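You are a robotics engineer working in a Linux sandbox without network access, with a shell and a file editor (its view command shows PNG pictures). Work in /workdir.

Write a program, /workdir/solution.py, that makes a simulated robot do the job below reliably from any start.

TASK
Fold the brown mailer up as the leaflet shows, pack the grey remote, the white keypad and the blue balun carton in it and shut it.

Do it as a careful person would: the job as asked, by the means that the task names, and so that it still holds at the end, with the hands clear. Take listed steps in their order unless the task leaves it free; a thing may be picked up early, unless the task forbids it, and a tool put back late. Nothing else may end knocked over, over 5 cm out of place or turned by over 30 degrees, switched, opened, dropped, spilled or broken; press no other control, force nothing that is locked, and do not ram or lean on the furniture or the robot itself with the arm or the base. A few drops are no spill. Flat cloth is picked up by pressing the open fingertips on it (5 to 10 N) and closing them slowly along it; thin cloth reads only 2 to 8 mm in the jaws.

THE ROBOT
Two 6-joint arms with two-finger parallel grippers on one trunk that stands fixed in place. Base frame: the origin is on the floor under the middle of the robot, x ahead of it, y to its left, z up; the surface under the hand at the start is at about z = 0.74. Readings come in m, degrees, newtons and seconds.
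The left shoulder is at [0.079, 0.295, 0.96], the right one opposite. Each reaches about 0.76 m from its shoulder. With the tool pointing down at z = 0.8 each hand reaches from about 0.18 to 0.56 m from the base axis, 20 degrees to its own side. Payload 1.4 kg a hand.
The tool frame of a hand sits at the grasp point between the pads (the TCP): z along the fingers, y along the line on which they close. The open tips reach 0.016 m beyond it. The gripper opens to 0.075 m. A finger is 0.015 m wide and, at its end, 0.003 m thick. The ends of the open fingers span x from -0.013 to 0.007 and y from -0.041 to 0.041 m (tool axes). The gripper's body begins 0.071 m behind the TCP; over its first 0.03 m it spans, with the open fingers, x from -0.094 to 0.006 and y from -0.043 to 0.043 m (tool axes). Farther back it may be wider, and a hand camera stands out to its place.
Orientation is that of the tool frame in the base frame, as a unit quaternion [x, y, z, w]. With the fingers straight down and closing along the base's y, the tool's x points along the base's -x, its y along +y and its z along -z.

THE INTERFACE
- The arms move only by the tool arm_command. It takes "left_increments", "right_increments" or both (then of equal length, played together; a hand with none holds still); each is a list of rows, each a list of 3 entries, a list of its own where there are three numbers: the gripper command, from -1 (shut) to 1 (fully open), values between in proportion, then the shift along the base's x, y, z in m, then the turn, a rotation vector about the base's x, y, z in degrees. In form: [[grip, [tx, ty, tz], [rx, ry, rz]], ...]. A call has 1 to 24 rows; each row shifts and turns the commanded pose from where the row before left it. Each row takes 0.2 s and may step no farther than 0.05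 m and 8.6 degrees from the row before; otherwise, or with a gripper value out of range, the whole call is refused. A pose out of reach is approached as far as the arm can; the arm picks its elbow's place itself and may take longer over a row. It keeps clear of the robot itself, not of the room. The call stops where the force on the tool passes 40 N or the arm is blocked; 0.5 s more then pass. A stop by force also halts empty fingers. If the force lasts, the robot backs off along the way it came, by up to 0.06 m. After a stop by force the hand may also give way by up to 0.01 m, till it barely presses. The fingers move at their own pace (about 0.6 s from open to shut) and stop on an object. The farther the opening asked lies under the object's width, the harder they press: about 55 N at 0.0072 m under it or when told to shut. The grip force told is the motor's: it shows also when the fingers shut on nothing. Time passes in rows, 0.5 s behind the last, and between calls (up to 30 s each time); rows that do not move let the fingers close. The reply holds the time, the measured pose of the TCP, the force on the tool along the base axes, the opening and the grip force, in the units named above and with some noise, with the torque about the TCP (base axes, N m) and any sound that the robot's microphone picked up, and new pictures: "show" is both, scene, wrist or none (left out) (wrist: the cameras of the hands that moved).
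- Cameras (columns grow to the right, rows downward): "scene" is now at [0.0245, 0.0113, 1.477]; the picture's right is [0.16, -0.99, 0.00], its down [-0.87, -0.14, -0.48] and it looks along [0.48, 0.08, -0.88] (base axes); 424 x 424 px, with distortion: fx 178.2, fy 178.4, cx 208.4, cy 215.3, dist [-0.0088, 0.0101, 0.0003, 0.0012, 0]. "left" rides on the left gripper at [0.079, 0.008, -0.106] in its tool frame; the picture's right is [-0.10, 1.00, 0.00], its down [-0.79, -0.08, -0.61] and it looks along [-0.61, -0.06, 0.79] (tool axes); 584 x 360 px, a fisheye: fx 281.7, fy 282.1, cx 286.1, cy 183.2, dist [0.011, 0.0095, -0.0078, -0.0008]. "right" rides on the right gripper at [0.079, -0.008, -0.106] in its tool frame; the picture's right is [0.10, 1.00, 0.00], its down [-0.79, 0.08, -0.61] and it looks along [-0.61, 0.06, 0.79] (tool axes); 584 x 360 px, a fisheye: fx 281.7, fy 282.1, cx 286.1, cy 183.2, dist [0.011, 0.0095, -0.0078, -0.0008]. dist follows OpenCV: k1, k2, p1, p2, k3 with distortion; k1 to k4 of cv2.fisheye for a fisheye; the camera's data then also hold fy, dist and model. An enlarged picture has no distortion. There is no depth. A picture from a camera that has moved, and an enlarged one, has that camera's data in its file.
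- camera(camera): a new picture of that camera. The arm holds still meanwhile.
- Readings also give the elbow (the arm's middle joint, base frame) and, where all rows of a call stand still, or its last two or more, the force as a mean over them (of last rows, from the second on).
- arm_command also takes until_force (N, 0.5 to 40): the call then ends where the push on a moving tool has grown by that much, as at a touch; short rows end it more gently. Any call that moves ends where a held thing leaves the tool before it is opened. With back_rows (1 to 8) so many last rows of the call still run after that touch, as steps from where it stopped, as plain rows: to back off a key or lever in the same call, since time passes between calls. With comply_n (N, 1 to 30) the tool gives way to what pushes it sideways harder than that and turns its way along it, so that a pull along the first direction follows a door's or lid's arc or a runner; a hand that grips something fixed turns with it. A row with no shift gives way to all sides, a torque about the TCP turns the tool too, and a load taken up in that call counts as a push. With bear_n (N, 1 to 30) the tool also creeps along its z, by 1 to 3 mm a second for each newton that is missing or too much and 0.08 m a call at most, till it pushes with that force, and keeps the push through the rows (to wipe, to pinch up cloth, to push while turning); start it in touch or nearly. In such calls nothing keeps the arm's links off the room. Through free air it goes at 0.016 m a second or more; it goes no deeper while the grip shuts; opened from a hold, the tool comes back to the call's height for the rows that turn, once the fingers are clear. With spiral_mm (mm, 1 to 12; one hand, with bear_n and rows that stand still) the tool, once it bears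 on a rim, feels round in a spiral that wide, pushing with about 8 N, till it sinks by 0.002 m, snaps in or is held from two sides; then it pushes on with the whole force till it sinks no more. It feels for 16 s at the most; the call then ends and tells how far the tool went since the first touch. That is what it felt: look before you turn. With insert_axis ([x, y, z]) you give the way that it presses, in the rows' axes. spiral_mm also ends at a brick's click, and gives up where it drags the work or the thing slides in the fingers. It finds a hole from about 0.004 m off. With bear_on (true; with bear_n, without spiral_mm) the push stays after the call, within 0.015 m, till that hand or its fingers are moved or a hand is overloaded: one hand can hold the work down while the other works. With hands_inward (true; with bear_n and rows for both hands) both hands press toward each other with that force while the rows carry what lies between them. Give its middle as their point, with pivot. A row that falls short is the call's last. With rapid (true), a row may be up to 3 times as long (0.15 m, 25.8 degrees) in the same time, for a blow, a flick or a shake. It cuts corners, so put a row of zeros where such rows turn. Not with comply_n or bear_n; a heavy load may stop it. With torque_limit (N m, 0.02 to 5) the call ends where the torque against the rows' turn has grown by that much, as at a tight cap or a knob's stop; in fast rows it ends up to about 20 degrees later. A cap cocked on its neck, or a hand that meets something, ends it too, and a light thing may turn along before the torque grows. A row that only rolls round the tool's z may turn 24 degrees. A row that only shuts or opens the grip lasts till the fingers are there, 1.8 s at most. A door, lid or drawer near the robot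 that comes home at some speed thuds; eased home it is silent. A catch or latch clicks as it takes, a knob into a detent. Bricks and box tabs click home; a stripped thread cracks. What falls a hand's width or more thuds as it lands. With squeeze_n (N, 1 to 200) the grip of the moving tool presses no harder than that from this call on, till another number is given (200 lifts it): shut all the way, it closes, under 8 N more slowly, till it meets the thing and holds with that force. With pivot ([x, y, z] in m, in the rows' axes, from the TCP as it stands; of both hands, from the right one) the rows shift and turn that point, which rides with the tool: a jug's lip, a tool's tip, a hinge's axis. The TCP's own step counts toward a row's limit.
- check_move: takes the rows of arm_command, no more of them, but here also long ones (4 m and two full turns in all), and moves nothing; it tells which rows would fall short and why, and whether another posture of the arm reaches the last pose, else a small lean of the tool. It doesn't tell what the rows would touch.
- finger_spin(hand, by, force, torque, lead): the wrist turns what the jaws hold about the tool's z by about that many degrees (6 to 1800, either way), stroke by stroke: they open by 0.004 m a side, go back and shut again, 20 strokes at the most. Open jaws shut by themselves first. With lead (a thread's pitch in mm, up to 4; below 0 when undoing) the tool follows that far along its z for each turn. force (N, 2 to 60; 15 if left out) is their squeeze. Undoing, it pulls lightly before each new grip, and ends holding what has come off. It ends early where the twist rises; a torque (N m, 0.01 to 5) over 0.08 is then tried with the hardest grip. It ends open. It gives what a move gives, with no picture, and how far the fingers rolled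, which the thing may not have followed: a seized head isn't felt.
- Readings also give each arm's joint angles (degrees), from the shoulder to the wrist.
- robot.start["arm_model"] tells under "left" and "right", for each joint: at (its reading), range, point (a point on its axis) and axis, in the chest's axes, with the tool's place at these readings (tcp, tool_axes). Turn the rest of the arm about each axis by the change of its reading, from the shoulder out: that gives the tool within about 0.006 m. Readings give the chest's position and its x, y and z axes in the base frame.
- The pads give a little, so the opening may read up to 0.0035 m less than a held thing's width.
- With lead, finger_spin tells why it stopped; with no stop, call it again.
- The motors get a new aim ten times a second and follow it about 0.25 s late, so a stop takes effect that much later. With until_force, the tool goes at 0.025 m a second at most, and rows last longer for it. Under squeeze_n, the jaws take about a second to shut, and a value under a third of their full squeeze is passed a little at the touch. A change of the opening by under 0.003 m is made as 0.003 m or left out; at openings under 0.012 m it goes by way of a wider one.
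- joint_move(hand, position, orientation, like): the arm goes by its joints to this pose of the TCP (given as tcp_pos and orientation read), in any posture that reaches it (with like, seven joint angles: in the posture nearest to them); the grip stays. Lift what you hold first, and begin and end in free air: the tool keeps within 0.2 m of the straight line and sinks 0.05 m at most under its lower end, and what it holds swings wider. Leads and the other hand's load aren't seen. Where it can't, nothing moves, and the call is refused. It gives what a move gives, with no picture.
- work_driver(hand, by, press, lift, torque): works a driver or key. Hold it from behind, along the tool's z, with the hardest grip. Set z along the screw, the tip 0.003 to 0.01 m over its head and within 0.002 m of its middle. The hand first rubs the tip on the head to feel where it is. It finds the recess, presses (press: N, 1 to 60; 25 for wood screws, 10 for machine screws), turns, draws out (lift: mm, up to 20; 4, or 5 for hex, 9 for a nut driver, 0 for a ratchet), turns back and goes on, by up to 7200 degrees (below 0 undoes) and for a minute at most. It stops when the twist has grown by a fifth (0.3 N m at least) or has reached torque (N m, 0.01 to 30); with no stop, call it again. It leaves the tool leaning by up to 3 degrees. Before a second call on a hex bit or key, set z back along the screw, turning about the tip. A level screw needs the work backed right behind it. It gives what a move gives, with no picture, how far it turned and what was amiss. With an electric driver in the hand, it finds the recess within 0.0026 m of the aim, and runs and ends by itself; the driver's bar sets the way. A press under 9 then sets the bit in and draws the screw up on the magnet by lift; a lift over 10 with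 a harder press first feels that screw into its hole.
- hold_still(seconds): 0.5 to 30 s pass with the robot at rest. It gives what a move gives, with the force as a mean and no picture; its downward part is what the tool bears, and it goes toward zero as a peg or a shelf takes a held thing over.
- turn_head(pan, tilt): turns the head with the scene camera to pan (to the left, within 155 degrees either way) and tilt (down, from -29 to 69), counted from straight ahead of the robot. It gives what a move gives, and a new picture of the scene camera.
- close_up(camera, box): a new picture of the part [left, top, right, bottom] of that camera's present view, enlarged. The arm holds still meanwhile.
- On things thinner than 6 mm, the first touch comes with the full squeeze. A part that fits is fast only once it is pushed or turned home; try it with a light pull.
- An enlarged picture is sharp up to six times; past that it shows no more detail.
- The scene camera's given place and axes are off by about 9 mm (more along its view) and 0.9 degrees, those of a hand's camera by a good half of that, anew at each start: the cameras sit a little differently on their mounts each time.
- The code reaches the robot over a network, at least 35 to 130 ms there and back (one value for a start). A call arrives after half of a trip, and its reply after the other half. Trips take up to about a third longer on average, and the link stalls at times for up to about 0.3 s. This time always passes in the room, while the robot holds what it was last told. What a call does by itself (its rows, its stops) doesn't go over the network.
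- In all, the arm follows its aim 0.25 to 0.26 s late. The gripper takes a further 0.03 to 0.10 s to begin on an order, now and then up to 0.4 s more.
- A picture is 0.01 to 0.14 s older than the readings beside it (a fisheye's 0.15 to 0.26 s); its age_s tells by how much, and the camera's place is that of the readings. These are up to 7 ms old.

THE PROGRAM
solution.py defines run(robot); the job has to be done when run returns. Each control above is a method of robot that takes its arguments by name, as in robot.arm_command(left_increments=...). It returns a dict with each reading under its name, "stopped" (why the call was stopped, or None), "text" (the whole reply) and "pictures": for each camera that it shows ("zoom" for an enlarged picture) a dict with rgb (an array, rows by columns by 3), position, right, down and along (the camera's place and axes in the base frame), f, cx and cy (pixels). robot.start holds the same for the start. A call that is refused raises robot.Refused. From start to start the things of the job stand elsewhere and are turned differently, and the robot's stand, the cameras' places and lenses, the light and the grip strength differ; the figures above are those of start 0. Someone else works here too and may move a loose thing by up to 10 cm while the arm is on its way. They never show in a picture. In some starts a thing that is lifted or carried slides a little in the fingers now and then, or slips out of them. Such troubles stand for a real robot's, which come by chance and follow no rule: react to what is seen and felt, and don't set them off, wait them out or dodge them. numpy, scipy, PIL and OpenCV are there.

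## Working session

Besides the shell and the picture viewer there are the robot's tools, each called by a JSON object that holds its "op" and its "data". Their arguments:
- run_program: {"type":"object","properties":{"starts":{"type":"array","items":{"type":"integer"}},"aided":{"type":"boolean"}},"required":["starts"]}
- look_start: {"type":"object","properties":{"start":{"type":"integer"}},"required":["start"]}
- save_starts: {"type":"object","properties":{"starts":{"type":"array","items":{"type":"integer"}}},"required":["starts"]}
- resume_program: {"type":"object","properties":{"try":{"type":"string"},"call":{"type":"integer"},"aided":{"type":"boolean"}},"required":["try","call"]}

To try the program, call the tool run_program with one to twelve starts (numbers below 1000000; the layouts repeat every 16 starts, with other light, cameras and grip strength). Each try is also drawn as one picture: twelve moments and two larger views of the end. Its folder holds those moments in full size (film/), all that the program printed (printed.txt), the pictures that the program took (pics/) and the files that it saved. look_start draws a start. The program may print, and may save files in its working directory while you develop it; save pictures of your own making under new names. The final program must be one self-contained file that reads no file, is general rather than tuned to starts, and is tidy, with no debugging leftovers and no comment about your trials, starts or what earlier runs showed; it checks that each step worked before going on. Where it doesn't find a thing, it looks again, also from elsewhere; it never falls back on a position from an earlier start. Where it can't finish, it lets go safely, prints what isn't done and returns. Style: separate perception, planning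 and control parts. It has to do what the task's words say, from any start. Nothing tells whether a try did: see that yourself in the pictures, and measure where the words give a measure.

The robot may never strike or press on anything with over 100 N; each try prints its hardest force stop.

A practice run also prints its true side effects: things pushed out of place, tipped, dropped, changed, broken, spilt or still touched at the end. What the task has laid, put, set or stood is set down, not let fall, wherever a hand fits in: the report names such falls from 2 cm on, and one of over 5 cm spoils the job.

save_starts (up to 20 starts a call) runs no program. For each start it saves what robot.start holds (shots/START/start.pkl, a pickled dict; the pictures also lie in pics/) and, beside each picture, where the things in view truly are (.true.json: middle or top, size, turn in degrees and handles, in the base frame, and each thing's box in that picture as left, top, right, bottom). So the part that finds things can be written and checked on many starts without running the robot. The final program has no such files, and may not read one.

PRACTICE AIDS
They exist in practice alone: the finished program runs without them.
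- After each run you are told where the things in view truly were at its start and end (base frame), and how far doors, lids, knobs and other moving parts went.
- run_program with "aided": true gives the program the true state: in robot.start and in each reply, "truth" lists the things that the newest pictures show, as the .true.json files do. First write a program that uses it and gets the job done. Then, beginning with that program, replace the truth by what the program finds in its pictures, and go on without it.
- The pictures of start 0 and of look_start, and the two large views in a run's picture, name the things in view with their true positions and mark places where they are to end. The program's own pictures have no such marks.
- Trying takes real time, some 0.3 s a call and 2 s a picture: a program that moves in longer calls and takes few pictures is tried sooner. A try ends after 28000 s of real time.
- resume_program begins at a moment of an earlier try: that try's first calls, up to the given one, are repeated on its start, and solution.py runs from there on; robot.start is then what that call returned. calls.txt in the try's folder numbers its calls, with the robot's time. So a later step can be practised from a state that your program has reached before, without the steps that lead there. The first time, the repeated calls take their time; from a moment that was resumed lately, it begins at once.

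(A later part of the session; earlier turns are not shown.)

{"op": "run_program", "data": {"starts": [69,71,73,74,75,76,77,78,79], "aided": true}}

```text
start 69: the program ran to its end; ended at 724 s after 522 calls; force stops 0; side effects: none; picture: runs/095_start69/film.png
truly, at the start (base frame, m): brown mailer middle [0.373, -0.006, 0.741], turned -83.0 degrees; grey remote middle [0.339, 0.347, 0.748], turned -123.0 degrees; brown mailer inside top [0.377, -0.005, 0.743], turned -83.0 degrees; white keypad middle [0.512, -0.228, 0.748], turned -46.0 degrees; blue balun carton middle [0.475, -0.409, 0.748], turned -29.0 degrees; brown mailer right inner wall middle [0.398, -0.209, 0.741], turned to 0.0 degrees (shut 90.0, open 0.0); brown mailer right wall top middle [0.393, -0.173, 0.741], turned to 0.0 degrees (shut 90.0, open 0.0); brown mailer right front ear middle [0.3, -0.136, 0.741], turned to -0.0 degrees (shut 90.0, open 0.0); brown mailer right outer wall middle [0.389, -0.137, 0.741], turned to -0.0 degrees (shut 90.0, open 0.0); brown mailer left front ear middle [0.27, 0.103, 0.741], turned to -0.0 degrees (shut 90.0, open 0.0); brown mailer left outer wall middle [0.357, 0.125, 0.741], turned to -0.0 degrees (shut 90.0, open 0.0); brown mailer front wall middle [0.284, -0.017, 0.741], turned to 0.0 degrees (shut 90.0, open 0.0); brown mailer left wall top middle [0.352, 0.162, 0.741], turned to 0.0 degrees (shut 90.0, open 0.0); brown mailer right back ear middle [0.476, -0.114, 0.741], turned to 0.0 degrees (shut 90.0, open 0.0); brown mailer left inner wall middle [0.348, 0.198, 0.741], turned to 0.0 degrees (shut 90.0, open 0.0); brown mailer left back ear middle [0.446, 0.124, 0.741], turned to 0.0 degrees (shut 90.0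, open 0.0)
truly, at the end (base frame, m): brown mailer middle [0.424, 0.014, 0.741], turned -75.0 degrees; grey remote middle [0.339, 0.347, 0.748], turned -123.0 degrees; brown mailer inside top [0.428, 0.015, 0.743], turned -75.0 degrees; white keypad middle [0.562, -0.297, 0.748], turned 14.0 degrees; blue balun carton middle [0.475, -0.409, 0.748], turned -29.0 degrees; brown mailer left inner wall middle [0.372, 0.212, 0.742], turned to -0.0 degrees (shut 90.0, open 0.0); brown mailer left wall top middle [0.381, 0.177, 0.742], turned to -0.0 degrees (shut 90.0, open 0.0); brown mailer right front ear middle [0.369, -0.125, 0.742], turned to 0.0 degrees (shut 90.0, open 0.0); brown mailer left outer wall middle [0.39, 0.141, 0.742], turned to 0.0 degrees (shut 90.0, open 0.0); brown mailer right inner wall middle [0.476, -0.185, 0.742], turned to -0.0 degrees (shut 90.0, open 0.0); brown mailer left front ear middle [0.308, 0.107, 0.742], turned to 0.0 degrees (shut 90.0, open 0.0); brown mailer right wall top middle [0.467, -0.15, 0.742], turned to -0.1 degrees (shut 90.0, open 0.0); brown mailer left back ear middle [0.479, 0.152, 0.742], turned to 0.0 degrees (shut 90.0, open 0.0); brown mailer right outer wall middle [0.458, -0.114, 0.742], turned to 0.1 degrees (shut 90.0, open 0.0); emitter middle [0.388, -0.63, 0.763], turned -90.0 degrees; ribbed block middle [0.388, -0.63, 0.748], turned -90.0 degrees
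truly, parts that move: brown mailer right inner wall turns from 90 (shut) to 0 (open) degrees: 0 at the start, 0 to 0 on the way, -0 at the end; brown mailer right wall top turns from 90 (shut) to 0 (open) degrees: 0 at the start, -0.1 to 0 on the way, -0.1 at the end; brown mailer right front ear turns from 90 (shut) to 0 (open) degrees: -0 at the start, -0 to -0 on the way, 0 at the end; brown mailer right outer wall turns from 90 (shut) to 0 (open) degrees: -0 at the start, -0 to 0.3 on the way, 0.1 at the end; brown mailer left front ear turns from 90 (shut) to 0 (open) degrees: -0 at the start, -0 to -0 on the way, 0 at the end; brown mailer left outer wall turns from 90 (shut) to 0 (open) degrees: -0 at the start, -0 to -0 on the way, 0 at the end; brown mailer front wall turns from 90 (shut) to 0 (open) degrees: 0 at the start, 0 to 0.1 on the way, 0 at the end; brown mailer left wall top turns from 90 (shut) to 0 (open) degrees: 0 at the start, 0 to 0 on the way, -0 at the end
UNFINISHED the blank in the middle

start 71: the program ran to its end; ended at 556 s after 381 calls; force stops 0; side effects: none; picture: runs/095_start71/film.png
truly, at the start (base frame, m): brown mailer middle [0.397, -0.035, 0.741], turned -78.0 degrees; grey remote middle [0.336, 0.267, 0.748], turned 94.0 degrees; brown mailer inside top [0.401, -0.035, 0.743], turned -78.0 degrees; white keypad middle [0.355, -0.294, 0.748], turned -115.0 degrees; blue balun carton middle [0.345, -0.478, 0.748], turned -129.0 degrees; brown mailer left front ear middle [0.285, 0.063, 0.741], turned to -0.0 degrees (shut 90.0, open 0.0); brown mailer front wall middle [0.309, -0.054, 0.741], turned to 0.0 degrees (shut 90.0, open 0.0); brown mailer left outer wall middle [0.369, 0.094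, 0.741], turned to -0.0 degrees (shut 90.0, open 0.0); brown mailer right inner wall middle [0.44, -0.236, 0.741], turned to 0.0 degrees (shut 90.0, open 0.0); brown mailer right front ear middle [0.335, -0.172, 0.741], turned to -0.0 degrees (shut 90.0, open 0.0); brown mailer left wall top middle [0.361, 0.13, 0.741], turned to 0.0 degrees (shut 90.0, open 0.0); brown mailer right wall top middle [0.432, -0.201, 0.741], turned to 0.0 degrees (shut 90.0, open 0.0); brown mailer left inner wall middle [0.354, 0.165, 0.741], turned to 0.0 degrees (shut 90.0, open 0.0); brown mailer right outer wall middle [0.425, -0.164, 0.741], turned to -0.0 degrees (shut 90.0, open 0.0); brown mailer left back ear middle [0.458, 0.101, 0.741], turned to 0.0 degrees (shut 90.0, open 0.0); brown mailer back wall middle [0.485, -0.016, 0.741], turned to -0.0 degrees (shut 90.0, open 0.0)
truly, at the end (base frame, m): brown mailer middle [0.462, 0.017, 0.742], turned -57.0 degrees; grey remote middle [0.278, 0.28, 0.748], turned 136.0 degrees; brown mailer inside top [0.465, 0.019, 0.743], turned -57.0 degrees; white keypad middle [0.322, -0.331, 0.748], turned -119.0 degrees; blue balun carton middle [0.345, -0.478, 0.748], turned -129.0 degrees; brown mailer left inner wall middle [0.351, 0.189, 0.742], turned to -0.0 degrees (shut 90.0, open 0.0); brown mailer left wall top middle [0.371, 0.159, 0.742], turned to -0.1 degrees (shut 90.0, open 0.0); brown mailer left outer wall middle [0.391, 0.128, 0.742], turned to 0.1 degrees (shut 90.0, open 0.0); brown mailer right front ear middle [0.452, -0.132, 0.742], turned to -0.1 degrees (shut 90.0, open 0.0); brown mailer left back ear middle [0.472, 0.166, 0.742], turned to 0.2 degrees (shut 90.0, open 0.0); brown mailer left front ear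 middle [0.323, 0.07, 0.742], turned to -0.1 degrees (shut 90.0, open 0.0); brown mailer left lid wing middle [0.552, 0.207, 0.742], turned to 0.2 degrees (shut 90.0, open 0.0); brown mailer front wall middle [0.387, -0.032, 0.742], turned to -0.6 degrees (shut 90.0, open 0.0); brown mailer right inner wall middle [0.573, -0.156, 0.742], turned to -0.0 degrees (shut 90.0, open 0.0); brown mailer right wall top middle [0.553, -0.126, 0.742], turned to -0.1 degrees (shut 90.0, open 0.0); brown mailer right outer wall middle [0.533, -0.095, 0.742], turned to 0.0 degrees (shut 90.0, open 0.0)
truly, parts that move: brown mailer left front ear turns from 90 (shut) to 0 (open) degrees: -0 at the start, -0.1 to 0.3 on the way, -0.1 at the end; brown mailer front wall turns from 90 (shut) to 0 (open) degrees: 0 at the start, -0.6 to 1 on the way, -0.6 at the end; brown mailer left outer wall turns from 90 (shut) to 0 (open) degrees: -0 at the start, -0 to 0.2 on the way, 0.1 at the end; brown mailer right inner wall turns from 90 (shut) to 0 (open) degrees: 0 at the start, 0 to 0 on the way, -0 at the end; brown mailer right front ear turns from 90 (shut) to 0 (open) degrees: -0 at the start, -0.1 to 0.3 on the way, -0.1 at the end; brown mailer left wall top turns from 90 (shut) to 0 (open) degrees: 0 at the start, -0.1 to 0 on the way, -0.1 at the end; brown mailer right wall top turns from 90 (shut) to 0 (open) degrees: 0 at the start, -0.1 to 0 on the way, -0.1 at the end; brown mailer left inner wall turns from 90 (shut) to 0 (open) degrees: 0 at the start, 0 to 0 on the way, -0 at the end
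UNFINISHED the front folded

start 73: the program ran to its end; ended at 506 s after 301 calls; force stops 0; side effects: none; picture: runs/095_start73/film.png
truly, at the start (base frame, m): brown mailer middle [0.437, -0.094, 0.741], turned -85.0 degrees; grey remote middle [0.5, 0.227, 0.748], turned -177.0 degrees; brown mailer inside top [0.441, -0.094, 0.743], turned -85.0 degrees; white keypad middle [0.515, -0.496, 0.748], turned 6.0 degrees; blue balun carton middle [0.408, -0.389, 0.748], turned 160.0 degrees; brown mailer right inner wall middle [0.454, -0.298, 0.741], turned to 0.0 degrees (shut 90.0, open 0.0); brown mailer right front ear middle [0.358, -0.221, 0.741], turned to -0.0 degrees (shut 90.0, open 0.0); brown mailer right wall top middle [0.451, -0.262, 0.741], turned to 0.0 degrees (shut 90.0, open 0.0); brown mailer left front ear middle [0.338, 0.018, 0.741], turned to -0.0 degrees (shut 90.0, open 0.0); brown mailer right outer wall middle [0.448, -0.225, 0.741], turned to -0.0 degrees (shut 90.0, open 0.0); brown mailer left outer wall middle [0.426, 0.038, 0.741], turned to -0.0 degrees (shut 90.0, open 0.0); brown mailer left wall top middle [0.423, 0.074, 0.741], turned to 0.0 degrees (shut 90.0, open 0.0); brown mailer front wall middle [0.347, -0.101, 0.741], turned to 0.0 degrees (shut 90.0, open 0.0); brown mailer left inner wall middle [0.42, 0.11, 0.741], turned to 0.0 degrees (shut 90.0, open 0.0); brown mailer right back ear middle [0.535, -0.206, 0.741], turned to 0.0 degrees (shut 90.0, open 0.0); brown mailer left back ear middle [0.515, 0.033, 0.741], turned to 0.0 degrees (shut 90.0, open 0.0)
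truly, at the end (base frame, m): brown mailer middle [0.4, 0.009, 0.741], turned -42.0 degrees; grey remote middle [0.439, 0.326, 0.748], turned 90.0 degrees; brown mailer inside top [0.402, 0.012, 0.743], turned -42.0 degrees; white keypad middle [0.515, -0.496, 0.748], turned 6.0 degrees; blue balun carton middle [0.404, -0.396, 0.748], turned 90.0 degrees; brown mailer left lid wing middle [0.372, 0.146, 0.86], turned to 0.0 degrees (shut 90.0, open 0.0); brown mailer left back ear middle [0.355, 0.139, 0.772], turned to -1.0 degrees (shut 90.0, open 0.0); brown mailer left inner wall middle [0.247, 0.146, 0.742], turned to 0.0 degrees (shut 90.0, open 0.0); brown mailer left wall top middle [0.274, 0.122, 0.742], turned to 0.1 degrees (shut 90.0, open 0.0); brown mailer right front ear middle [0.441, -0.125, 0.769], turned to -0.3 degrees (shut 90.0, open 0.0); brown mailer tuck flap middle [0.462, 0.079, 0.944], turned to -0.0 degrees (shut 90.0, open 0.0); brown mailer left outer wall middle [0.301, 0.097, 0.742], turned to 0.1 degrees (shut 90.0, open 0.0); brown mailer lid middle [0.456, 0.072, 0.86], turned to 11.7 degrees (shut 90.0, open 0.0); brown mailer front wall middle [0.351, -0.045, 0.77], turned to 59.6 degrees (shut 90.0, open 0.0); brown mailer left front ear middle [0.262, 0.035, 0.769], turned to -0.4 degrees (shut 90.0, open 0.0); brown mailer back wall middle [0.444, 0.059, 0.773], turned to 71.7 degrees (shut 90.0, open 0.0)
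truly, parts that move: brown mailer right inner wall turns from 90 (shut) to 0 (open) degrees: 0 at the start, 0 to 1 on the way, 0.5 at the end; brown mailer right front ear turns from 90 (shut) to 0 (open) degrees: -0 at the start, -0.4 to 0.2 on the way, -0.3 at the end; brown mailer right wall top turns from 90 (shut) to 0 (open) degrees: 0 at the start, -0.9 to 0 on the way, -0.5 at the end; brown mailer left front ear turns from 90 (shut) to 0 (open) degrees: -0 at the start, -0.4 to -0 on the way, -0.4 at the end; brown mailer right outer wall turns from 90 (shut) to 0 (open) degrees: -0 at the start, -0 to 2.6 on the way, 0 at the end; brown mailer left outer wall turns from 90 (shut) to 0 (open) degrees: -0 at the start, -0 to 2.9 on the way, 0.1 at the end; brown mailer left wall top turns from 90 (shut) to 0 (open) degrees: 0 at the start, -0.1 to 0.1 on the way, 0.1 at the end; brown mailer front wall turns from 90 (shut) to 0 (open) degrees: 0 at the start, 0 to 133.6 on the way, 59.6 at the end
UNFINISHED the right back ear folded

start 74: the program ran to its end; ended at 468 s after 340 calls; force stops 0; side effects: none; picture: runs/095_start74/film.png
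truly, at the start (base frame, m): brown mailer middle [0.315, -0.104, 0.741], turned -94.0 degrees; grey remote middle [0.359, 0.242, 0.748], turned 15.0 degrees; brown mailer inside top [0.319, -0.104, 0.743], turned -94.0 degrees; white keypad middle [0.281, -0.383, 0.748], turned 90.0 degrees; blue balun carton middle [0.497, -0.367, 0.748], turned -113.0 degrees; brown mailer right inner wall middle [0.302, -0.309, 0.741], turned to 0.0 degrees (shut 90.0, open 0.0); brown mailer left front ear middle [0.233, 0.021, 0.741], turned to -0.0 degrees (shut 90.0, open 0.0); brown mailer left outer wall middle [0.323, 0.028, 0.741], turned to -0.0 degrees (shut 90.0, open 0.0); brown mailer right wall top middle [0.304, -0.272, 0.741], turned to 0.0 degrees (shut 90.0, open 0.0); brown mailer left wall top middle [0.325, 0.065, 0.741], turned to 0.0 degrees (shut 90.0, open 0.0); brown mailer right outer wall middle [0.307, -0.236, 0.741], turned to -0.0 degrees (shut 90.0, open 0.0); brown mailer left inner wall middle [0.327, 0.101, 0.741], turned to 0.0 degrees (shut 90.0, open 0.0); brown mailer front wall middle [0.225, -0.098, 0.741], turned to 0.0 degrees (shut 90.0, open 0.0); brown mailer right back ear middle [0.396, -0.229, 0.741], turned to 0.0 degrees (shut 90.0, open 0.0); brown mailer right front ear middle [0.219, -0.218, 0.741], turned to -0.0 degrees (shut 90.0, open 0.0); brown mailer left back ear middle [0.41, 0.011, 0.741], turned to 0.0 degrees (shut 90.0, open 0.0)
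truly, at the end (base frame, m): brown mailer middle [0.314, -0.105, 0.742], turned -93.0 degrees; grey remote middle [0.399, 0.002, 0.751], turned 61.0 degrees; brown mailer inside top [0.318, -0.105, 0.743], turned -93.0 degrees; white keypad middle [0.292, -0.405, 0.748], turned 91.0 degrees; blue balun carton middle [0.498, -0.37, 0.748], turned 1.0 degrees; brown mailer right inner wall middle [0.302, -0.309, 0.742], turned to -0.0 degrees (shut 90.0, open 0.0); brown mailer right wall top middle [0.304, -0.273, 0.742], turned to -0.0 degrees (shut 90.0, open 0.0); brown mailer right outer wall middle [0.306, -0.236, 0.742], turned to 0.0 degrees (shut 90.0, open 0.0); brown mailer right back ear middle [0.396, -0.23, 0.742], turned to 0.0 degrees (shut 90.0, open 0.0); brown mailer right front ear middle [0.219, -0.219, 0.742], turned to 0.0 degrees (shut 90.0, open 0.0); brown mailer right lid wing middle [0.486, -0.227, 0.742], turned to 0.0 degrees (shut 90.0, open 0.0); brown mailer left inner wall middle [0.327, 0.1, 0.742], turned to -0.0 degrees (shut 90.0, open 0.0); brown mailer back wall middle [0.404, -0.11, 0.741], turned to 0.0 degrees (shut 90.0, open 0.0); brown mailer front wall middle [0.225, -0.099, 0.742], turned to 0.0 degrees (shut 90.0, open 0.0); brown mailer left wall top middle [0.325, 0.064, 0.742], turned to 0.1 degrees (shut 90.0, open 0.0); brown mailer lid middle [0.492, -0.115, 0.742], turned to 0.0 degrees (shut 90.0, open 0.0)
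truly, parts that move: brown mailer right inner wall turns from 90 (shut) to 0 (open) degrees: 0 at the start, 0 to 0 on the way, -0 at the end; brown mailer left front ear turns from 90 (shut) to 0 (open) degrees: -0 at the start, -0 to -0 on the way, 0 at the end; brown mailer left outer wall turns from 90 (shut) to 0 (open) degrees: -0 at the start, -0 to -0 on the way, -0 at the end; brown mailer right wall top turns from 90 (shut) to 0 (open) degrees: 0 at the start, 0 to 0 on the way, -0 at the end; brown mailer left wall top turns from 90 (shut) to 0 (open) degrees: 0 at the start, 0 to 0.1 on the way, 0.1 at the end; brown mailer right outer wall turns from 90 (shut) to 0 (open) degrees: -0 at the start, -0 to -0 on the way, 0 at the end; brown mailer left inner wall turns from 90 (shut) to 0 (open) degrees: 0 at the start, 0 to 0 on the way, -0 at the end; brown mailer front wall turns from 90 (shut) to 0 (open) degrees: 0 at the start, 0 to 0 on the way, 0 at the end
UNFINISHED the remote out of the way

start 75: the program ran to its end; ended at 374 s after 317 calls; force stops 0; side effects: none; picture: runs/095_start75/film.png
truly, at the start (base frame, m): brown mailer middle [0.484, -0.174, 0.741], turned 16.0 degrees; grey remote middle [0.518, 0.251, 0.748], turned -117.0 degrees; brown mailer inside top [0.483, -0.171, 0.743], turned 16.0 degrees; white keypad middle [0.528, -0.367, 0.748], turned 67.0 degrees; blue balun carton middle [0.518, -0.538, 0.748], turned 6.0 degrees; brown mailer left lid wing middle [0.328, -0.033, 0.741], turned to 0.0 degrees (shut 90.0, open 0.0); brown mailer left back ear middle [0.345, -0.122, 0.741], turned to 0.0 degrees (shut 90.0, open 0.0); brown mailer tuck flap middle [0.412, 0.079, 0.741], turned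 to -0.0 degrees (shut 90.0, open 0.0); brown mailer lid middle [0.436, -0.003, 0.741], turned to -0.0 degrees (shut 90.0, open 0.0); brown mailer back wall middle [0.46, -0.088, 0.741], turned to -0.0 degrees (shut 90.0, open 0.0); brown mailer left wall top middle [0.322, -0.221, 0.741], turned to -0.0 degrees (shut 90.0, open 0.0); brown mailer left outer wall middle [0.358, -0.211, 0.741], turned to -0.0 degrees (shut 90.0, open 0.0); brown mailer left inner wall middle [0.287, -0.231, 0.741], turned to -0.0 degrees (shut 90.0, open 0.0); brown mailer right lid wing middle [0.543, 0.028, 0.741], turned to 0.0 degrees (shut 90.0, open 0.0); brown mailer right back ear middle [0.576, -0.056, 0.741], turned to 0.0 degrees (shut 90.0, open 0.0); brown mailer left front ear middle [0.393, -0.293, 0.741], turned to -0.0 degrees (shut 90.0, open 0.0)
truly, at the end (base frame, m): brown mailer middle [0.484, -0.174, 0.741], turned 16.0 degrees; grey remote middle [0.518, 0.251, 0.748], turned -117.0 degrees; brown mailer inside top [0.483, -0.171, 0.743], turned 16.0 degrees; white keypad middle [0.543, -0.368, 0.748], turned 135.0 degrees; blue balun carton middle [0.518, -0.541, 0.748], turned 135.0 degrees; brown mailer left inner wall middle [0.287, -0.231, 0.741], turned to -0.0 degrees (shut 90.0, open 0.0); brown mailer left front ear middle [0.393, -0.293, 0.741], turned to -0.0 degrees (shut 90.0, open 0.0); brown mailer left wall top middle [0.322, -0.221, 0.741], turned to -0.0 degrees (shut 90.0, open 0.0); brown mailer left outer wall middle [0.358, -0.211, 0.741], turned to -0.0 degrees (shut 90.0, open 0.0); brown mailer left back ear middle [0.345, -0.122, 0.741], turned to 0.0 degrees (shut 90.0, open 0.0); brown mailer front wall middle [0.509, -0.261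, 0.741], turned to 0.0 degrees (shut 90.0, open 0.0); brown mailer tuck flap middle [0.412, 0.079, 0.741], turned to -0.0 degrees (shut 90.0, open 0.0); brown mailer back wall middle [0.46, -0.088, 0.741], turned to -0.0 degrees (shut 90.0, open 0.0); brown mailer left lid wing middle [0.328, -0.033, 0.741], turned to 0.0 degrees (shut 90.0, open 0.0); brown mailer right front ear middle [0.624, -0.227, 0.741], turned to -0.0 degrees (shut 90.0, open 0.0); brown mailer lid middle [0.436, -0.003, 0.741], turned to -0.0 degrees (shut 90.0, open 0.0)
truly, parts that move: brown mailer left lid wing turns from 90 (shut) to 0 (open) degrees: 0 at the start, 0 to 0 on the way, 0 at the end; brown mailer left back ear turns from 90 (shut) to 0 (open) degrees: 0 at the start, 0 to 0 on the way, 0 at the end; brown mailer tuck flap turns from 90 (shut) to 0 (open) degrees: -0 at the start, -0 to -0 on the way, -0 at the end; brown mailer lid turns from 90 (shut) to 0 (open) degrees: -0 at the start, -0 to -0 on the way, -0 at the end; brown mailer back wall turns from 90 (shut) to 0 (open) degrees: -0 at the start, -0 to -0 on the way, -0 at the end; brown mailer left wall top turns from 90 (shut) to 0 (open) degrees: -0 at the start, -0 to -0 on the way, -0 at the end; brown mailer left outer wall turns from 90 (shut) to 0 (open) degrees: -0 at the start, -0 to -0 on the way, -0 at the end; brown mailer left inner wall turns from 90 (shut) to 0 (open) degrees: -0 at the start, -0 to -0 on the way, -0 at the end
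UNFINISHED the keypad out of the way

start 76: the program ran to its end; ended at 915 s after 631 calls; force stops 11, the hardest at 48 N; side effects: spares box front is still touched; picture: runs/095_start76/film.png
truly, at the start (base frame, m): brown mailer middle [0.489, -0.12, 0.741], turned 29.0 degrees; grey remote middle [0.414, 0.235, 0.748], turned -96.0 degrees; brown mailer inside top [0.487, -0.116, 0.743], turned 29.0 degrees; white keypad middle [0.508, -0.35, 0.748], turned -72.0 degrees; blue balun carton middle [0.38, -0.364, 0.748], turned 105.0 degrees; brown mailer left inner wall middle [0.31, -0.22, 0.741], turned to 0.0 degrees (shut 90.0, open 0.0); brown mailer left wall top middle [0.342, -0.203, 0.741], turned to -0.0 degrees (shut 90.0, open 0.0); brown mailer left lid wing middle [0.304, -0.019, 0.741], turned to 0.0 degrees (shut 90.0, open 0.0); brown mailer left outer wall middle [0.374, -0.185, 0.741], turned to -0.0 degrees (shut 90.0, open 0.0); brown mailer left front ear middle [0.428, -0.256, 0.741], turned to -0.0 degrees (shut 90.0, open 0.0); brown mailer left back ear middle [0.341, -0.101, 0.741], turned to 0.0 degrees (shut 90.0, open 0.0); brown mailer lid middle [0.401, 0.036, 0.741], turned to -0.0 degrees (shut 90.0, open 0.0); brown mailer tuck flap middle [0.36, 0.109, 0.741], turned to -0.0 degrees (shut 90.0, open 0.0); brown mailer back wall middle [0.445, -0.041, 0.741], turned to -0.0 degrees (shut 90.0, open 0.0); brown mailer front wall middle [0.533, -0.198, 0.741], turned to 0.0 degrees (shut 90.0, open 0.0); brown mailer right lid wing middle [0.499, 0.09, 0.741], turned to 0.0 degrees (shut 90.0, open 0.0)
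truly, at the end (base frame, m): brown mailer middle [0.138, 0.144, 0.12], turned 144.0 degrees; grey remote middle [0.471, -0.448, 0.748], turned -88.0 degrees; brown mailer inside top [0.139, 0.147, 0.117], turned 144.0 degrees; white keypad middle [0.508, -0.35, 0.748], turned -72.0 degrees; blue balun carton middle [0.38, -0.364, 0.748], turned 105.0 degrees
truly, parts that move: brown mailer left inner wall turns from 90 (shut) to 0 (open) degrees: 0 at the start, 0 to 0 on the way, -0 at the end; brown mailer left wall top turns from 90 (shut) to 0 (open) degrees: -0 at the start, -0.1 to -0 on the way, -0.1 at the end; brown mailer left lid wing turns from 90 (shut) to 0 (open) degrees: 0 at the start, 0 to 0.4 on the way, 0.4 at the end; brown mailer left outer wall turns from 90 (shut) to 0 (open) degrees: -0 at the start, -0.8 to 0.3 on the way, -0.8 at the end; brown mailer left front ear turns from 90 (shut) to 0 (open) degrees: -0 at the start, -0 to 0.5 on the way, 0.5 at the end; brown mailer left back ear turns from 90 (shut) to 0 (open) degrees: 0 at the start, 0 to 0.6 on the way, 0.5 at the end; brown mailer lid turns from 90 (shut) to 0 (open) degrees: -0 at the start, -0 to -0 on the way, -0 at the end; brown mailer tuck flap turns from 90 (shut) to 0 (open) degrees: -0 at the start, -0 to -0 on the way, 0 at the end
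UNFINISHED the blank in the middle

start 77: the program ran to its end; ended at 549 s after 349 calls; force stops 0; side effects: none; picture: runs/095_start77/film.png
truly, at the start (base frame, m): brown mailer middle [0.365, 0.071, 0.741], turned -107.0 degrees; grey remote middle [0.529, 0.445, 0.748], turned 85.0 degrees; brown mailer inside top [0.369, 0.069, 0.743], turned -107.0 degrees; white keypad middle [0.533, -0.254, 0.748], turned -65.0 degrees; blue balun carton middle [0.399, -0.394, 0.748], turned 171.0 degrees; brown mailer front wall middle [0.279, 0.098, 0.741], turned to 0.0 degrees (shut 90.0, open 0.0); brown mailer left front ear middle [0.316, 0.212, 0.741], turned to -0.0 degrees (shut 90.0, open 0.0); brown mailer right inner wall middle [0.303, -0.125, 0.741], turned to 0.0 degrees (shut 90.0, open 0.0); brown mailer left outer wall middle [0.404, 0.197, 0.741], turned to -0.0 degrees (shut 90.0, open 0.0); brown mailer right wall top middle [0.314, -0.09, 0.741], turned to 0.0 degrees (shut 90.0, open 0.0); brown mailer right back ear middle [0.413, -0.071, 0.741], turned to 0.0 degrees (shut 90.0, open 0.0); brown mailer right outer wall middle [0.325, -0.055, 0.741], turned to -0.0 degrees (shut 90.0, open 0.0); brown mailer left wall top middle [0.415, 0.232, 0.741], turned to 0.0 degrees (shut 90.0, open 0.0); brown mailer right front ear middle [0.244, -0.017, 0.741], turned to -0.0 degrees (shut 90.0, open 0.0); brown mailer right lid wing middle [0.501, -0.09, 0.741], turned to 0.0 degrees (shut 90.0, open 0.0); brown mailer back wall middle [0.451, 0.044, 0.741], turned to -0.0 degrees (shut 90.0, open 0.0)
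truly, at the end (base frame, m): brown mailer middle [0.382, 0.035, 0.741], turned -44.0 degrees; grey remote middle [0.525, 0.442, 0.748], turned -150.0 degrees; brown mailer inside top [0.385, 0.037, 0.743], turned -44.0 degrees; white keypad middle [0.533, -0.288, 0.748], turned -45.0 degrees; blue balun carton middle [0.399, -0.394, 0.748], turned 171.0 degrees; brown mailer left lid wing middle [0.359, 0.172, 0.859], turned to 3.0 degrees (shut 90.0, open 0.0); brown mailer left back ear middle [0.342, 0.166, 0.772], turned to -0.9 degrees (shut 90.0, open 0.0); brown mailer left inner wall middle [0.234, 0.177, 0.742], turned to -0.0 degrees (shut 90.0, open 0.0); brown mailer left wall top middle [0.26, 0.152, 0.742], turned to 0.1 degrees (shut 90.0, open 0.0); brown mailer tuck flap middle [0.447, 0.102, 0.944], turned to -0.0 degrees (shut 90.0, open 0.0); brown mailer left outer wall middle [0.287, 0.126, 0.742], turned to 0.0 degrees (shut 90.0, open 0.0); brown mailer lid middle [0.441, 0.095, 0.859], turned to 13.1 degrees (shut 90.0, open 0.0); brown mailer right front ear middle [0.417, -0.102, 0.769], turned to -0.8 degrees (shut 90.0, open 0.0); brown mailer left front ear middle [0.244, 0.065, 0.769], turned to -0.8 degrees (shut 90.0, open 0.0); brown mailer back wall middle [0.429, 0.083, 0.773], turned to 70.7 degrees (shut 90.0, open 0.0); emitter middle [0.438, -0.58, 0.763], turned -90.0 degrees
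truly, parts that move: brown mailer front wall turns from 90 (shut) to 0 (open) degrees: 0 at the start, 0 to 134.1 on the way, 58.5 at the end; brown mailer left front ear turns from 90 (shut) to 0 (open) degrees: -0 at the start, -0.9 to 0.1 on the way, -0.8 at the end; brown mailer right inner wall turns from 90 (shut) to 0 (open) degrees: 0 at the start, 0 to 1 on the way, 0.5 at the end; brown mailer left outer wall turns from 90 (shut) to 0 (open) degrees: -0 at the start, -0 to 2.8 on the way, 0 at the end; brown mailer right wall top turns from 90 (shut) to 0 (open) degrees: 0 at the start, -0.9 to 0 on the way, -0.5 at the end; brown mailer right back ear turns from 90 (shut) to 0 (open) degrees: 0 at the start, -11.6 to 0.2 on the way, -0.9 at the end; brown mailer right outer wall turns from 90 (shut) to 0 (open) degrees: -0 at the start, -0 to 2.5 on the way, 0 at the end; brown mailer left wall top turns from 90 (shut) to 0 (open) degrees: 0 at the start, 0 to 0.1 on the way, 0.1 at the end
UNFINISHED the right back ear folded

start 78: the program ran to its end; ended at 434 s after 326 calls; force stops 0; side effects: none; picture: runs/095_start78/film.png
truly, at the start (base frame, m): brown mailer middle [0.529, -0.12, 0.741], turned 36.0 degrees; grey remote middle [0.474, 0.283, 0.748], turned 41.0 degrees; brown mailer inside top [0.527, -0.116, 0.743], turned 36.0 degrees; white keypad middle [0.39, -0.372, 0.748], turned 155.0 degrees; blue balun carton middle [0.635, -0.468, 0.748], turned 179.0 degrees; brown mailer left lid wing middle [0.333, -0.043, 0.741], turned to 0.0 degrees (shut 90.0, open 0.0); brown mailer tuck flap middle [0.373, 0.092, 0.741], turned to -0.0 degrees (shut 90.0, open 0.0); brown mailer lid middle [0.423,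 0.024, 0.741], turned to -0.0 degrees (shut 90.0, open 0.0); brown mailer left back ear middle [0.38, -0.12, 0.741], turned to 0.0 degrees (shut 90.0, open 0.0); brown mailer back wall middle [0.476, -0.047, 0.741], turned to -0.0 degrees (shut 90.0, open 0.0); brown mailer left inner wall middle [0.364, -0.242, 0.741], turned to 0.0 degrees (shut 90.0, open 0.0); brown mailer left wall top middle [0.393, -0.22, 0.741], turned to 0.0 degrees (shut 90.0, open 0.0); brown mailer left outer wall middle [0.423, -0.198, 0.741], turned to -0.0 degrees (shut 90.0, open 0.0); brown mailer right lid wing middle [0.513, 0.09, 0.741], turned to 0.0 degrees (shut 90.0, open 0.0); brown mailer left front ear middle [0.485, -0.262, 0.741], turned to -0.0 degrees (shut 90.0, open 0.0); brown mailer right back ear middle [0.573, 0.023, 0.741], turned to 0.0 degrees (shut 90.0, open 0.0)
truly, at the end (base frame, m): brown mailer middle [0.529, -0.12, 0.742], turned 36.0 degrees; grey remote middle [0.394, 0.01, 0.751], turned 76.0 degrees; brown mailer inside top [0.527, -0.116, 0.743], turned 36.0 degrees; white keypad middle [0.39, -0.372, 0.748], turned 155.0 degrees; blue balun carton middle [0.56, -0.369, 0.748], turned 179.0 degrees; brown mailer left inner wall middle [0.364, -0.242, 0.742], turned to -0.0 degrees (shut 90.0, open 0.0); brown mailer left wall top middle [0.393, -0.22, 0.742], turned to -0.0 degrees (shut 90.0, open 0.0); brown mailer left outer wall middle [0.423, -0.198, 0.742], turned to 0.0 degrees (shut 90.0, open 0.0); brown mailer left front ear middle [0.485, -0.262, 0.742], turned to 0.0 degrees (shut 90.0, open 0.0); brown mailer left back ear middle [0.38, -0.12, 0.742], turned to 0.1 degrees (shut 90.0, open 0.0); brown mailer tuck flap middle [0.373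, 0.092, 0.742], turned to 0.1 degrees (shut 90.0, open 0.0); brown mailer left lid wing middle [0.333, -0.043, 0.742], turned to 0.1 degrees (shut 90.0, open 0.0); brown mailer front wall middle [0.583, -0.192, 0.741], turned to 0.0 degrees (shut 90.0, open 0.0); brown mailer right lid wing middle [0.513, 0.09, 0.742], turned to 0.0 degrees (shut 90.0, open 0.0); brown mailer back wall middle [0.476, -0.047, 0.742], turned to -0.0 degrees (shut 90.0, open 0.0); brown mailer lid middle [0.423, 0.024, 0.741], turned to 0.0 degrees (shut 90.0, open 0.0)
truly, parts that move: brown mailer left lid wing turns from 90 (shut) to 0 (open) degrees: 0 at the start, 0 to 0.1 on the way, 0.1 at the end; brown mailer tuck flap turns from 90 (shut) to 0 (open) degrees: -0 at the start, -0 to 0.1 on the way, 0.1 at the end; brown mailer lid turns from 90 (shut) to 0 (open) degrees: -0 at the start, -0 to -0 on the way, 0 at the end; brown mailer left back ear turns from 90 (shut) to 0 (open) degrees: 0 at the start, 0 to 0.1 on the way, 0.1 at the end; brown mailer back wall turns from 90 (shut) to 0 (open) degrees: -0 at the start, -0 to -0 on the way, -0 at the end; brown mailer left inner wall turns from 90 (shut) to 0 (open) degrees: 0 at the start, 0 to 0 on the way, -0 at the end; brown mailer left wall top turns from 90 (shut) to 0 (open) degrees: 0 at the start, 0 to 0 on the way, -0 at the end; brown mailer left outer wall turns from 90 (shut) to 0 (open) degrees: -0 at the start, -0 to -0 on the way, 0 at the end
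UNFINISHED the remote out of the way

start 79: the program ran to its end; ended at 439 s after 266 calls; force stops 0; side effects: none; picture: runs/095_start79/film.png
truly, at the start (base frame, m): brown mailer middle [0.391, -0.139, 0.741], turned -63.0 degrees; grey remote middle [0.368, 0.186, 0.748], turned 131.0 degrees; brown mailer inside top [0.395, -0.137, 0.743], turned -63.0 degrees; white keypad middle [0.377, -0.414, 0.748], turned 75.0 degrees; blue balun carton middle [0.575, -0.298, 0.748], turned -132.0 degrees; brown mailer left wall top middle [0.313, 0.011, 0.742], turned to 0.0 degrees (shut 90.0, open 0.0); brown mailer left inner wall middle [0.297, 0.043, 0.742], turned to 0.0 degrees (shut 90.0, open 0.0); brown mailer left outer wall middle [0.33, -0.022, 0.742], turned to 0.0 degrees (shut 90.0, open 0.0); brown mailer left front ear middle [0.257, -0.073, 0.742], turned to -0.0 degrees (shut 90.0, open 0.0); brown mailer left back ear middle [0.415, 0.008, 0.741], turned to 0.0 degrees (shut 90.0, open 0.0); brown mailer right front ear middle [0.368, -0.286, 0.742], turned to -0.0 degrees (shut 90.0, open 0.0); brown mailer front wall middle [0.312, -0.18, 0.742], turned to 0.0 degrees (shut 90.0, open 0.0); brown mailer back wall middle [0.471, -0.097, 0.741], turned to 0.0 degrees (shut 90.0, open 0.0); brown mailer right outer wall middle [0.452, -0.256, 0.742], turned to 0.0 degrees (shut 90.0, open 0.0); brown mailer left lid wing middle [0.498, 0.042, 0.742], turned to 0.0 degrees (shut 90.0, open 0.0); brown mailer right wall top middle [0.469, -0.289, 0.742], turned to 0.0 degrees (shut 90.0, open 0.0)
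truly, at the end (base frame, m): brown mailer middle [0.397, 0.011, 0.741], turned -41.0 degrees; grey remote middle [0.315, 0.319, 0.748], turned 106.0 degrees; brown mailer inside top [0.4, 0.014, 0.743], turned -41.0 degrees; white keypad middle [0.377, -0.414, 0.748], turned 75.0 degrees; blue balun carton middle [0.577, -0.408, 0.748], turned -28.0 degrees; brown mailer left lid wing middle [0.369, 0.15, 0.859], turned to 0.0 degrees (shut 90.0, open 0.0); brown mailer left back ear middle [0.35, 0.14, 0.772], turned to -0.9 degrees (shut 90.0, open 0.0); brown mailer left inner wall middle [0.242, 0.145, 0.742], turned to -0.0 degrees (shut 90.0, open 0.0); brown mailer left wall top middle [0.269, 0.121, 0.742], turned to 0.0 degrees (shut 90.0, open 0.0); brown mailer right front ear middle [0.44, -0.122, 0.769], turned to -1.2 degrees (shut 90.0, open 0.0); brown mailer tuck flap middle [0.463, 0.088, 0.943], turned to -0.0 degrees (shut 90.0, open 0.0); brown mailer left outer wall middle [0.297, 0.097, 0.742], turned to 0.2 degrees (shut 90.0, open 0.0); brown mailer lid middle [0.454, 0.077, 0.859], turned to 7.3 degrees (shut 90.0, open 0.0); brown mailer front wall middle [0.349, -0.044, 0.77], turned to 60.5 degrees (shut 90.0, open 0.0); brown mailer left front ear middle [0.259, 0.034, 0.769], turned to -1.2 degrees (shut 90.0, open 0.0); brown mailer back wall middle [0.441, 0.062, 0.774], turned to 72.5 degrees (shut 90.0, open 0.0)
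truly, parts that move: brown mailer left wall top turns from 90 (shut) to 0 (open) degrees: 0 at the start, 0 to 0 on the way, 0 at the end; brown mailer left inner wall turns from 90 (shut) to 0 (open) degrees: 0 at the start, 0 to 0 on the way, -0 at the end; brown mailer left outer wall turns from 90 (shut) to 0 (open) degrees: 0 at the start, 0 to 2.6 on the way, 0.2 at the end; brown mailer left front ear turns from 90 (shut) to 0 (open) degrees: -0 at the start, -1.6 to -0 on the way, -1.2 at the end; brown mailer left back ear turns from 90 (shut) to 0 (open) degrees: 0 at the start, -13.8 to 0.1 on the way, -0.9 at the end; brown mailer right front ear turns from 90 (shut) to 0 (open) degrees: -0 at the start, -1.6 to 0.2 on the way, -1.2 at the end; brown mailer front wall turns from 90 (shut) to 0 (open) degrees: 0 at the start, 0 to 135.3 on the way, 60.5 at the end; brown mailer back wall turns from 90 (shut) to 0 (open) degrees: 0 at the start, -0.1 to 88.8 on the way, 72.5 at the end
UNFINISHED the right back ear folded
```

```bash
cd /workdir && ls && wc -l src/*.py && ls runs | tail -20 && python3 dev/s.py 095 | cut -c1-200 | head -120
```

```text
__pycache__
dev
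pics
runs
shots
solution.py
src
src_094
start0
   232 src/a_geom.py
    83 src/b_model.py
   190 src/c1_vision.py
    55 src/c2_calibration.py
   145 src/c3_table.py
   105 src/c4_tracker.py
   135 src/c5_eyes.py
   106 src/d1_routes.py
   136 src/d2_table_moves.py
   163 src/d3_fold_poses.py
   131 src/e_control.py
   406 src/f_hands.py
   325 src/g_job.py
  2212 total
091_start21
091_start22
091_start23
092_start8
093_start8
094_start64
094_start65
094_start66
094_start67
094_start68
094_start70
095_start69
095_start71
095_start73
095_start74
095_start75
095_start76
095_start77
095_start78
095_start79
095_start69 [keypad stow #54: miss1] [blank in middle #118: slide*22] => UNFINISHED the blank in the middle
095_start71 [blank in middle #106: slide*4] [front folded #181: press*5 peel*15 withdraw*5 !the front folded: the front edge slipped off the finger !the front folded: the front edge slipped off the fi
095_start73 [blank in middle #109: slide*4] [right back ear folded #261: withdraw*4 !the jaws did not shut on the front wall alone !the jaws did not shut on the front wall alone !the jaws did not shut
095_start74 [remote stow #109: take*8 put_down*8 miss2] => UNFINISHED the remote out of the way
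095_start75 [keypad stow #82: take*8 put_down*8 miss6] => UNFINISHED the keypad out of the way
095_start76 [remote stow #54: take*5 put_down*4 search*2 !the remote is not where the hand can take it miss16] [blank in middle #196: slide*22 withdraw*22 !stopped in row 3 (left hand): the force on t
095_start77 [keypad stow #81: take*2 put_down*2 miss2] [blank in middle #136: slide*5] [right back ear folded #310: withdraw*4 !the jaws did not shut on the front wall alone !the jaws did not shut on 
095_start78 [balun carton stow #54: slide*2] [remote stow #89: take*8 put_down*8 miss7] => UNFINISHED the remote out of the way
095_start79 [blank in middle #107: slide*2] [right back ear folded #232: withdraw*4 !the jaws did not shut on the front wall alone !the jaws did not shut on the front wall alone !the jaws did not shut
```

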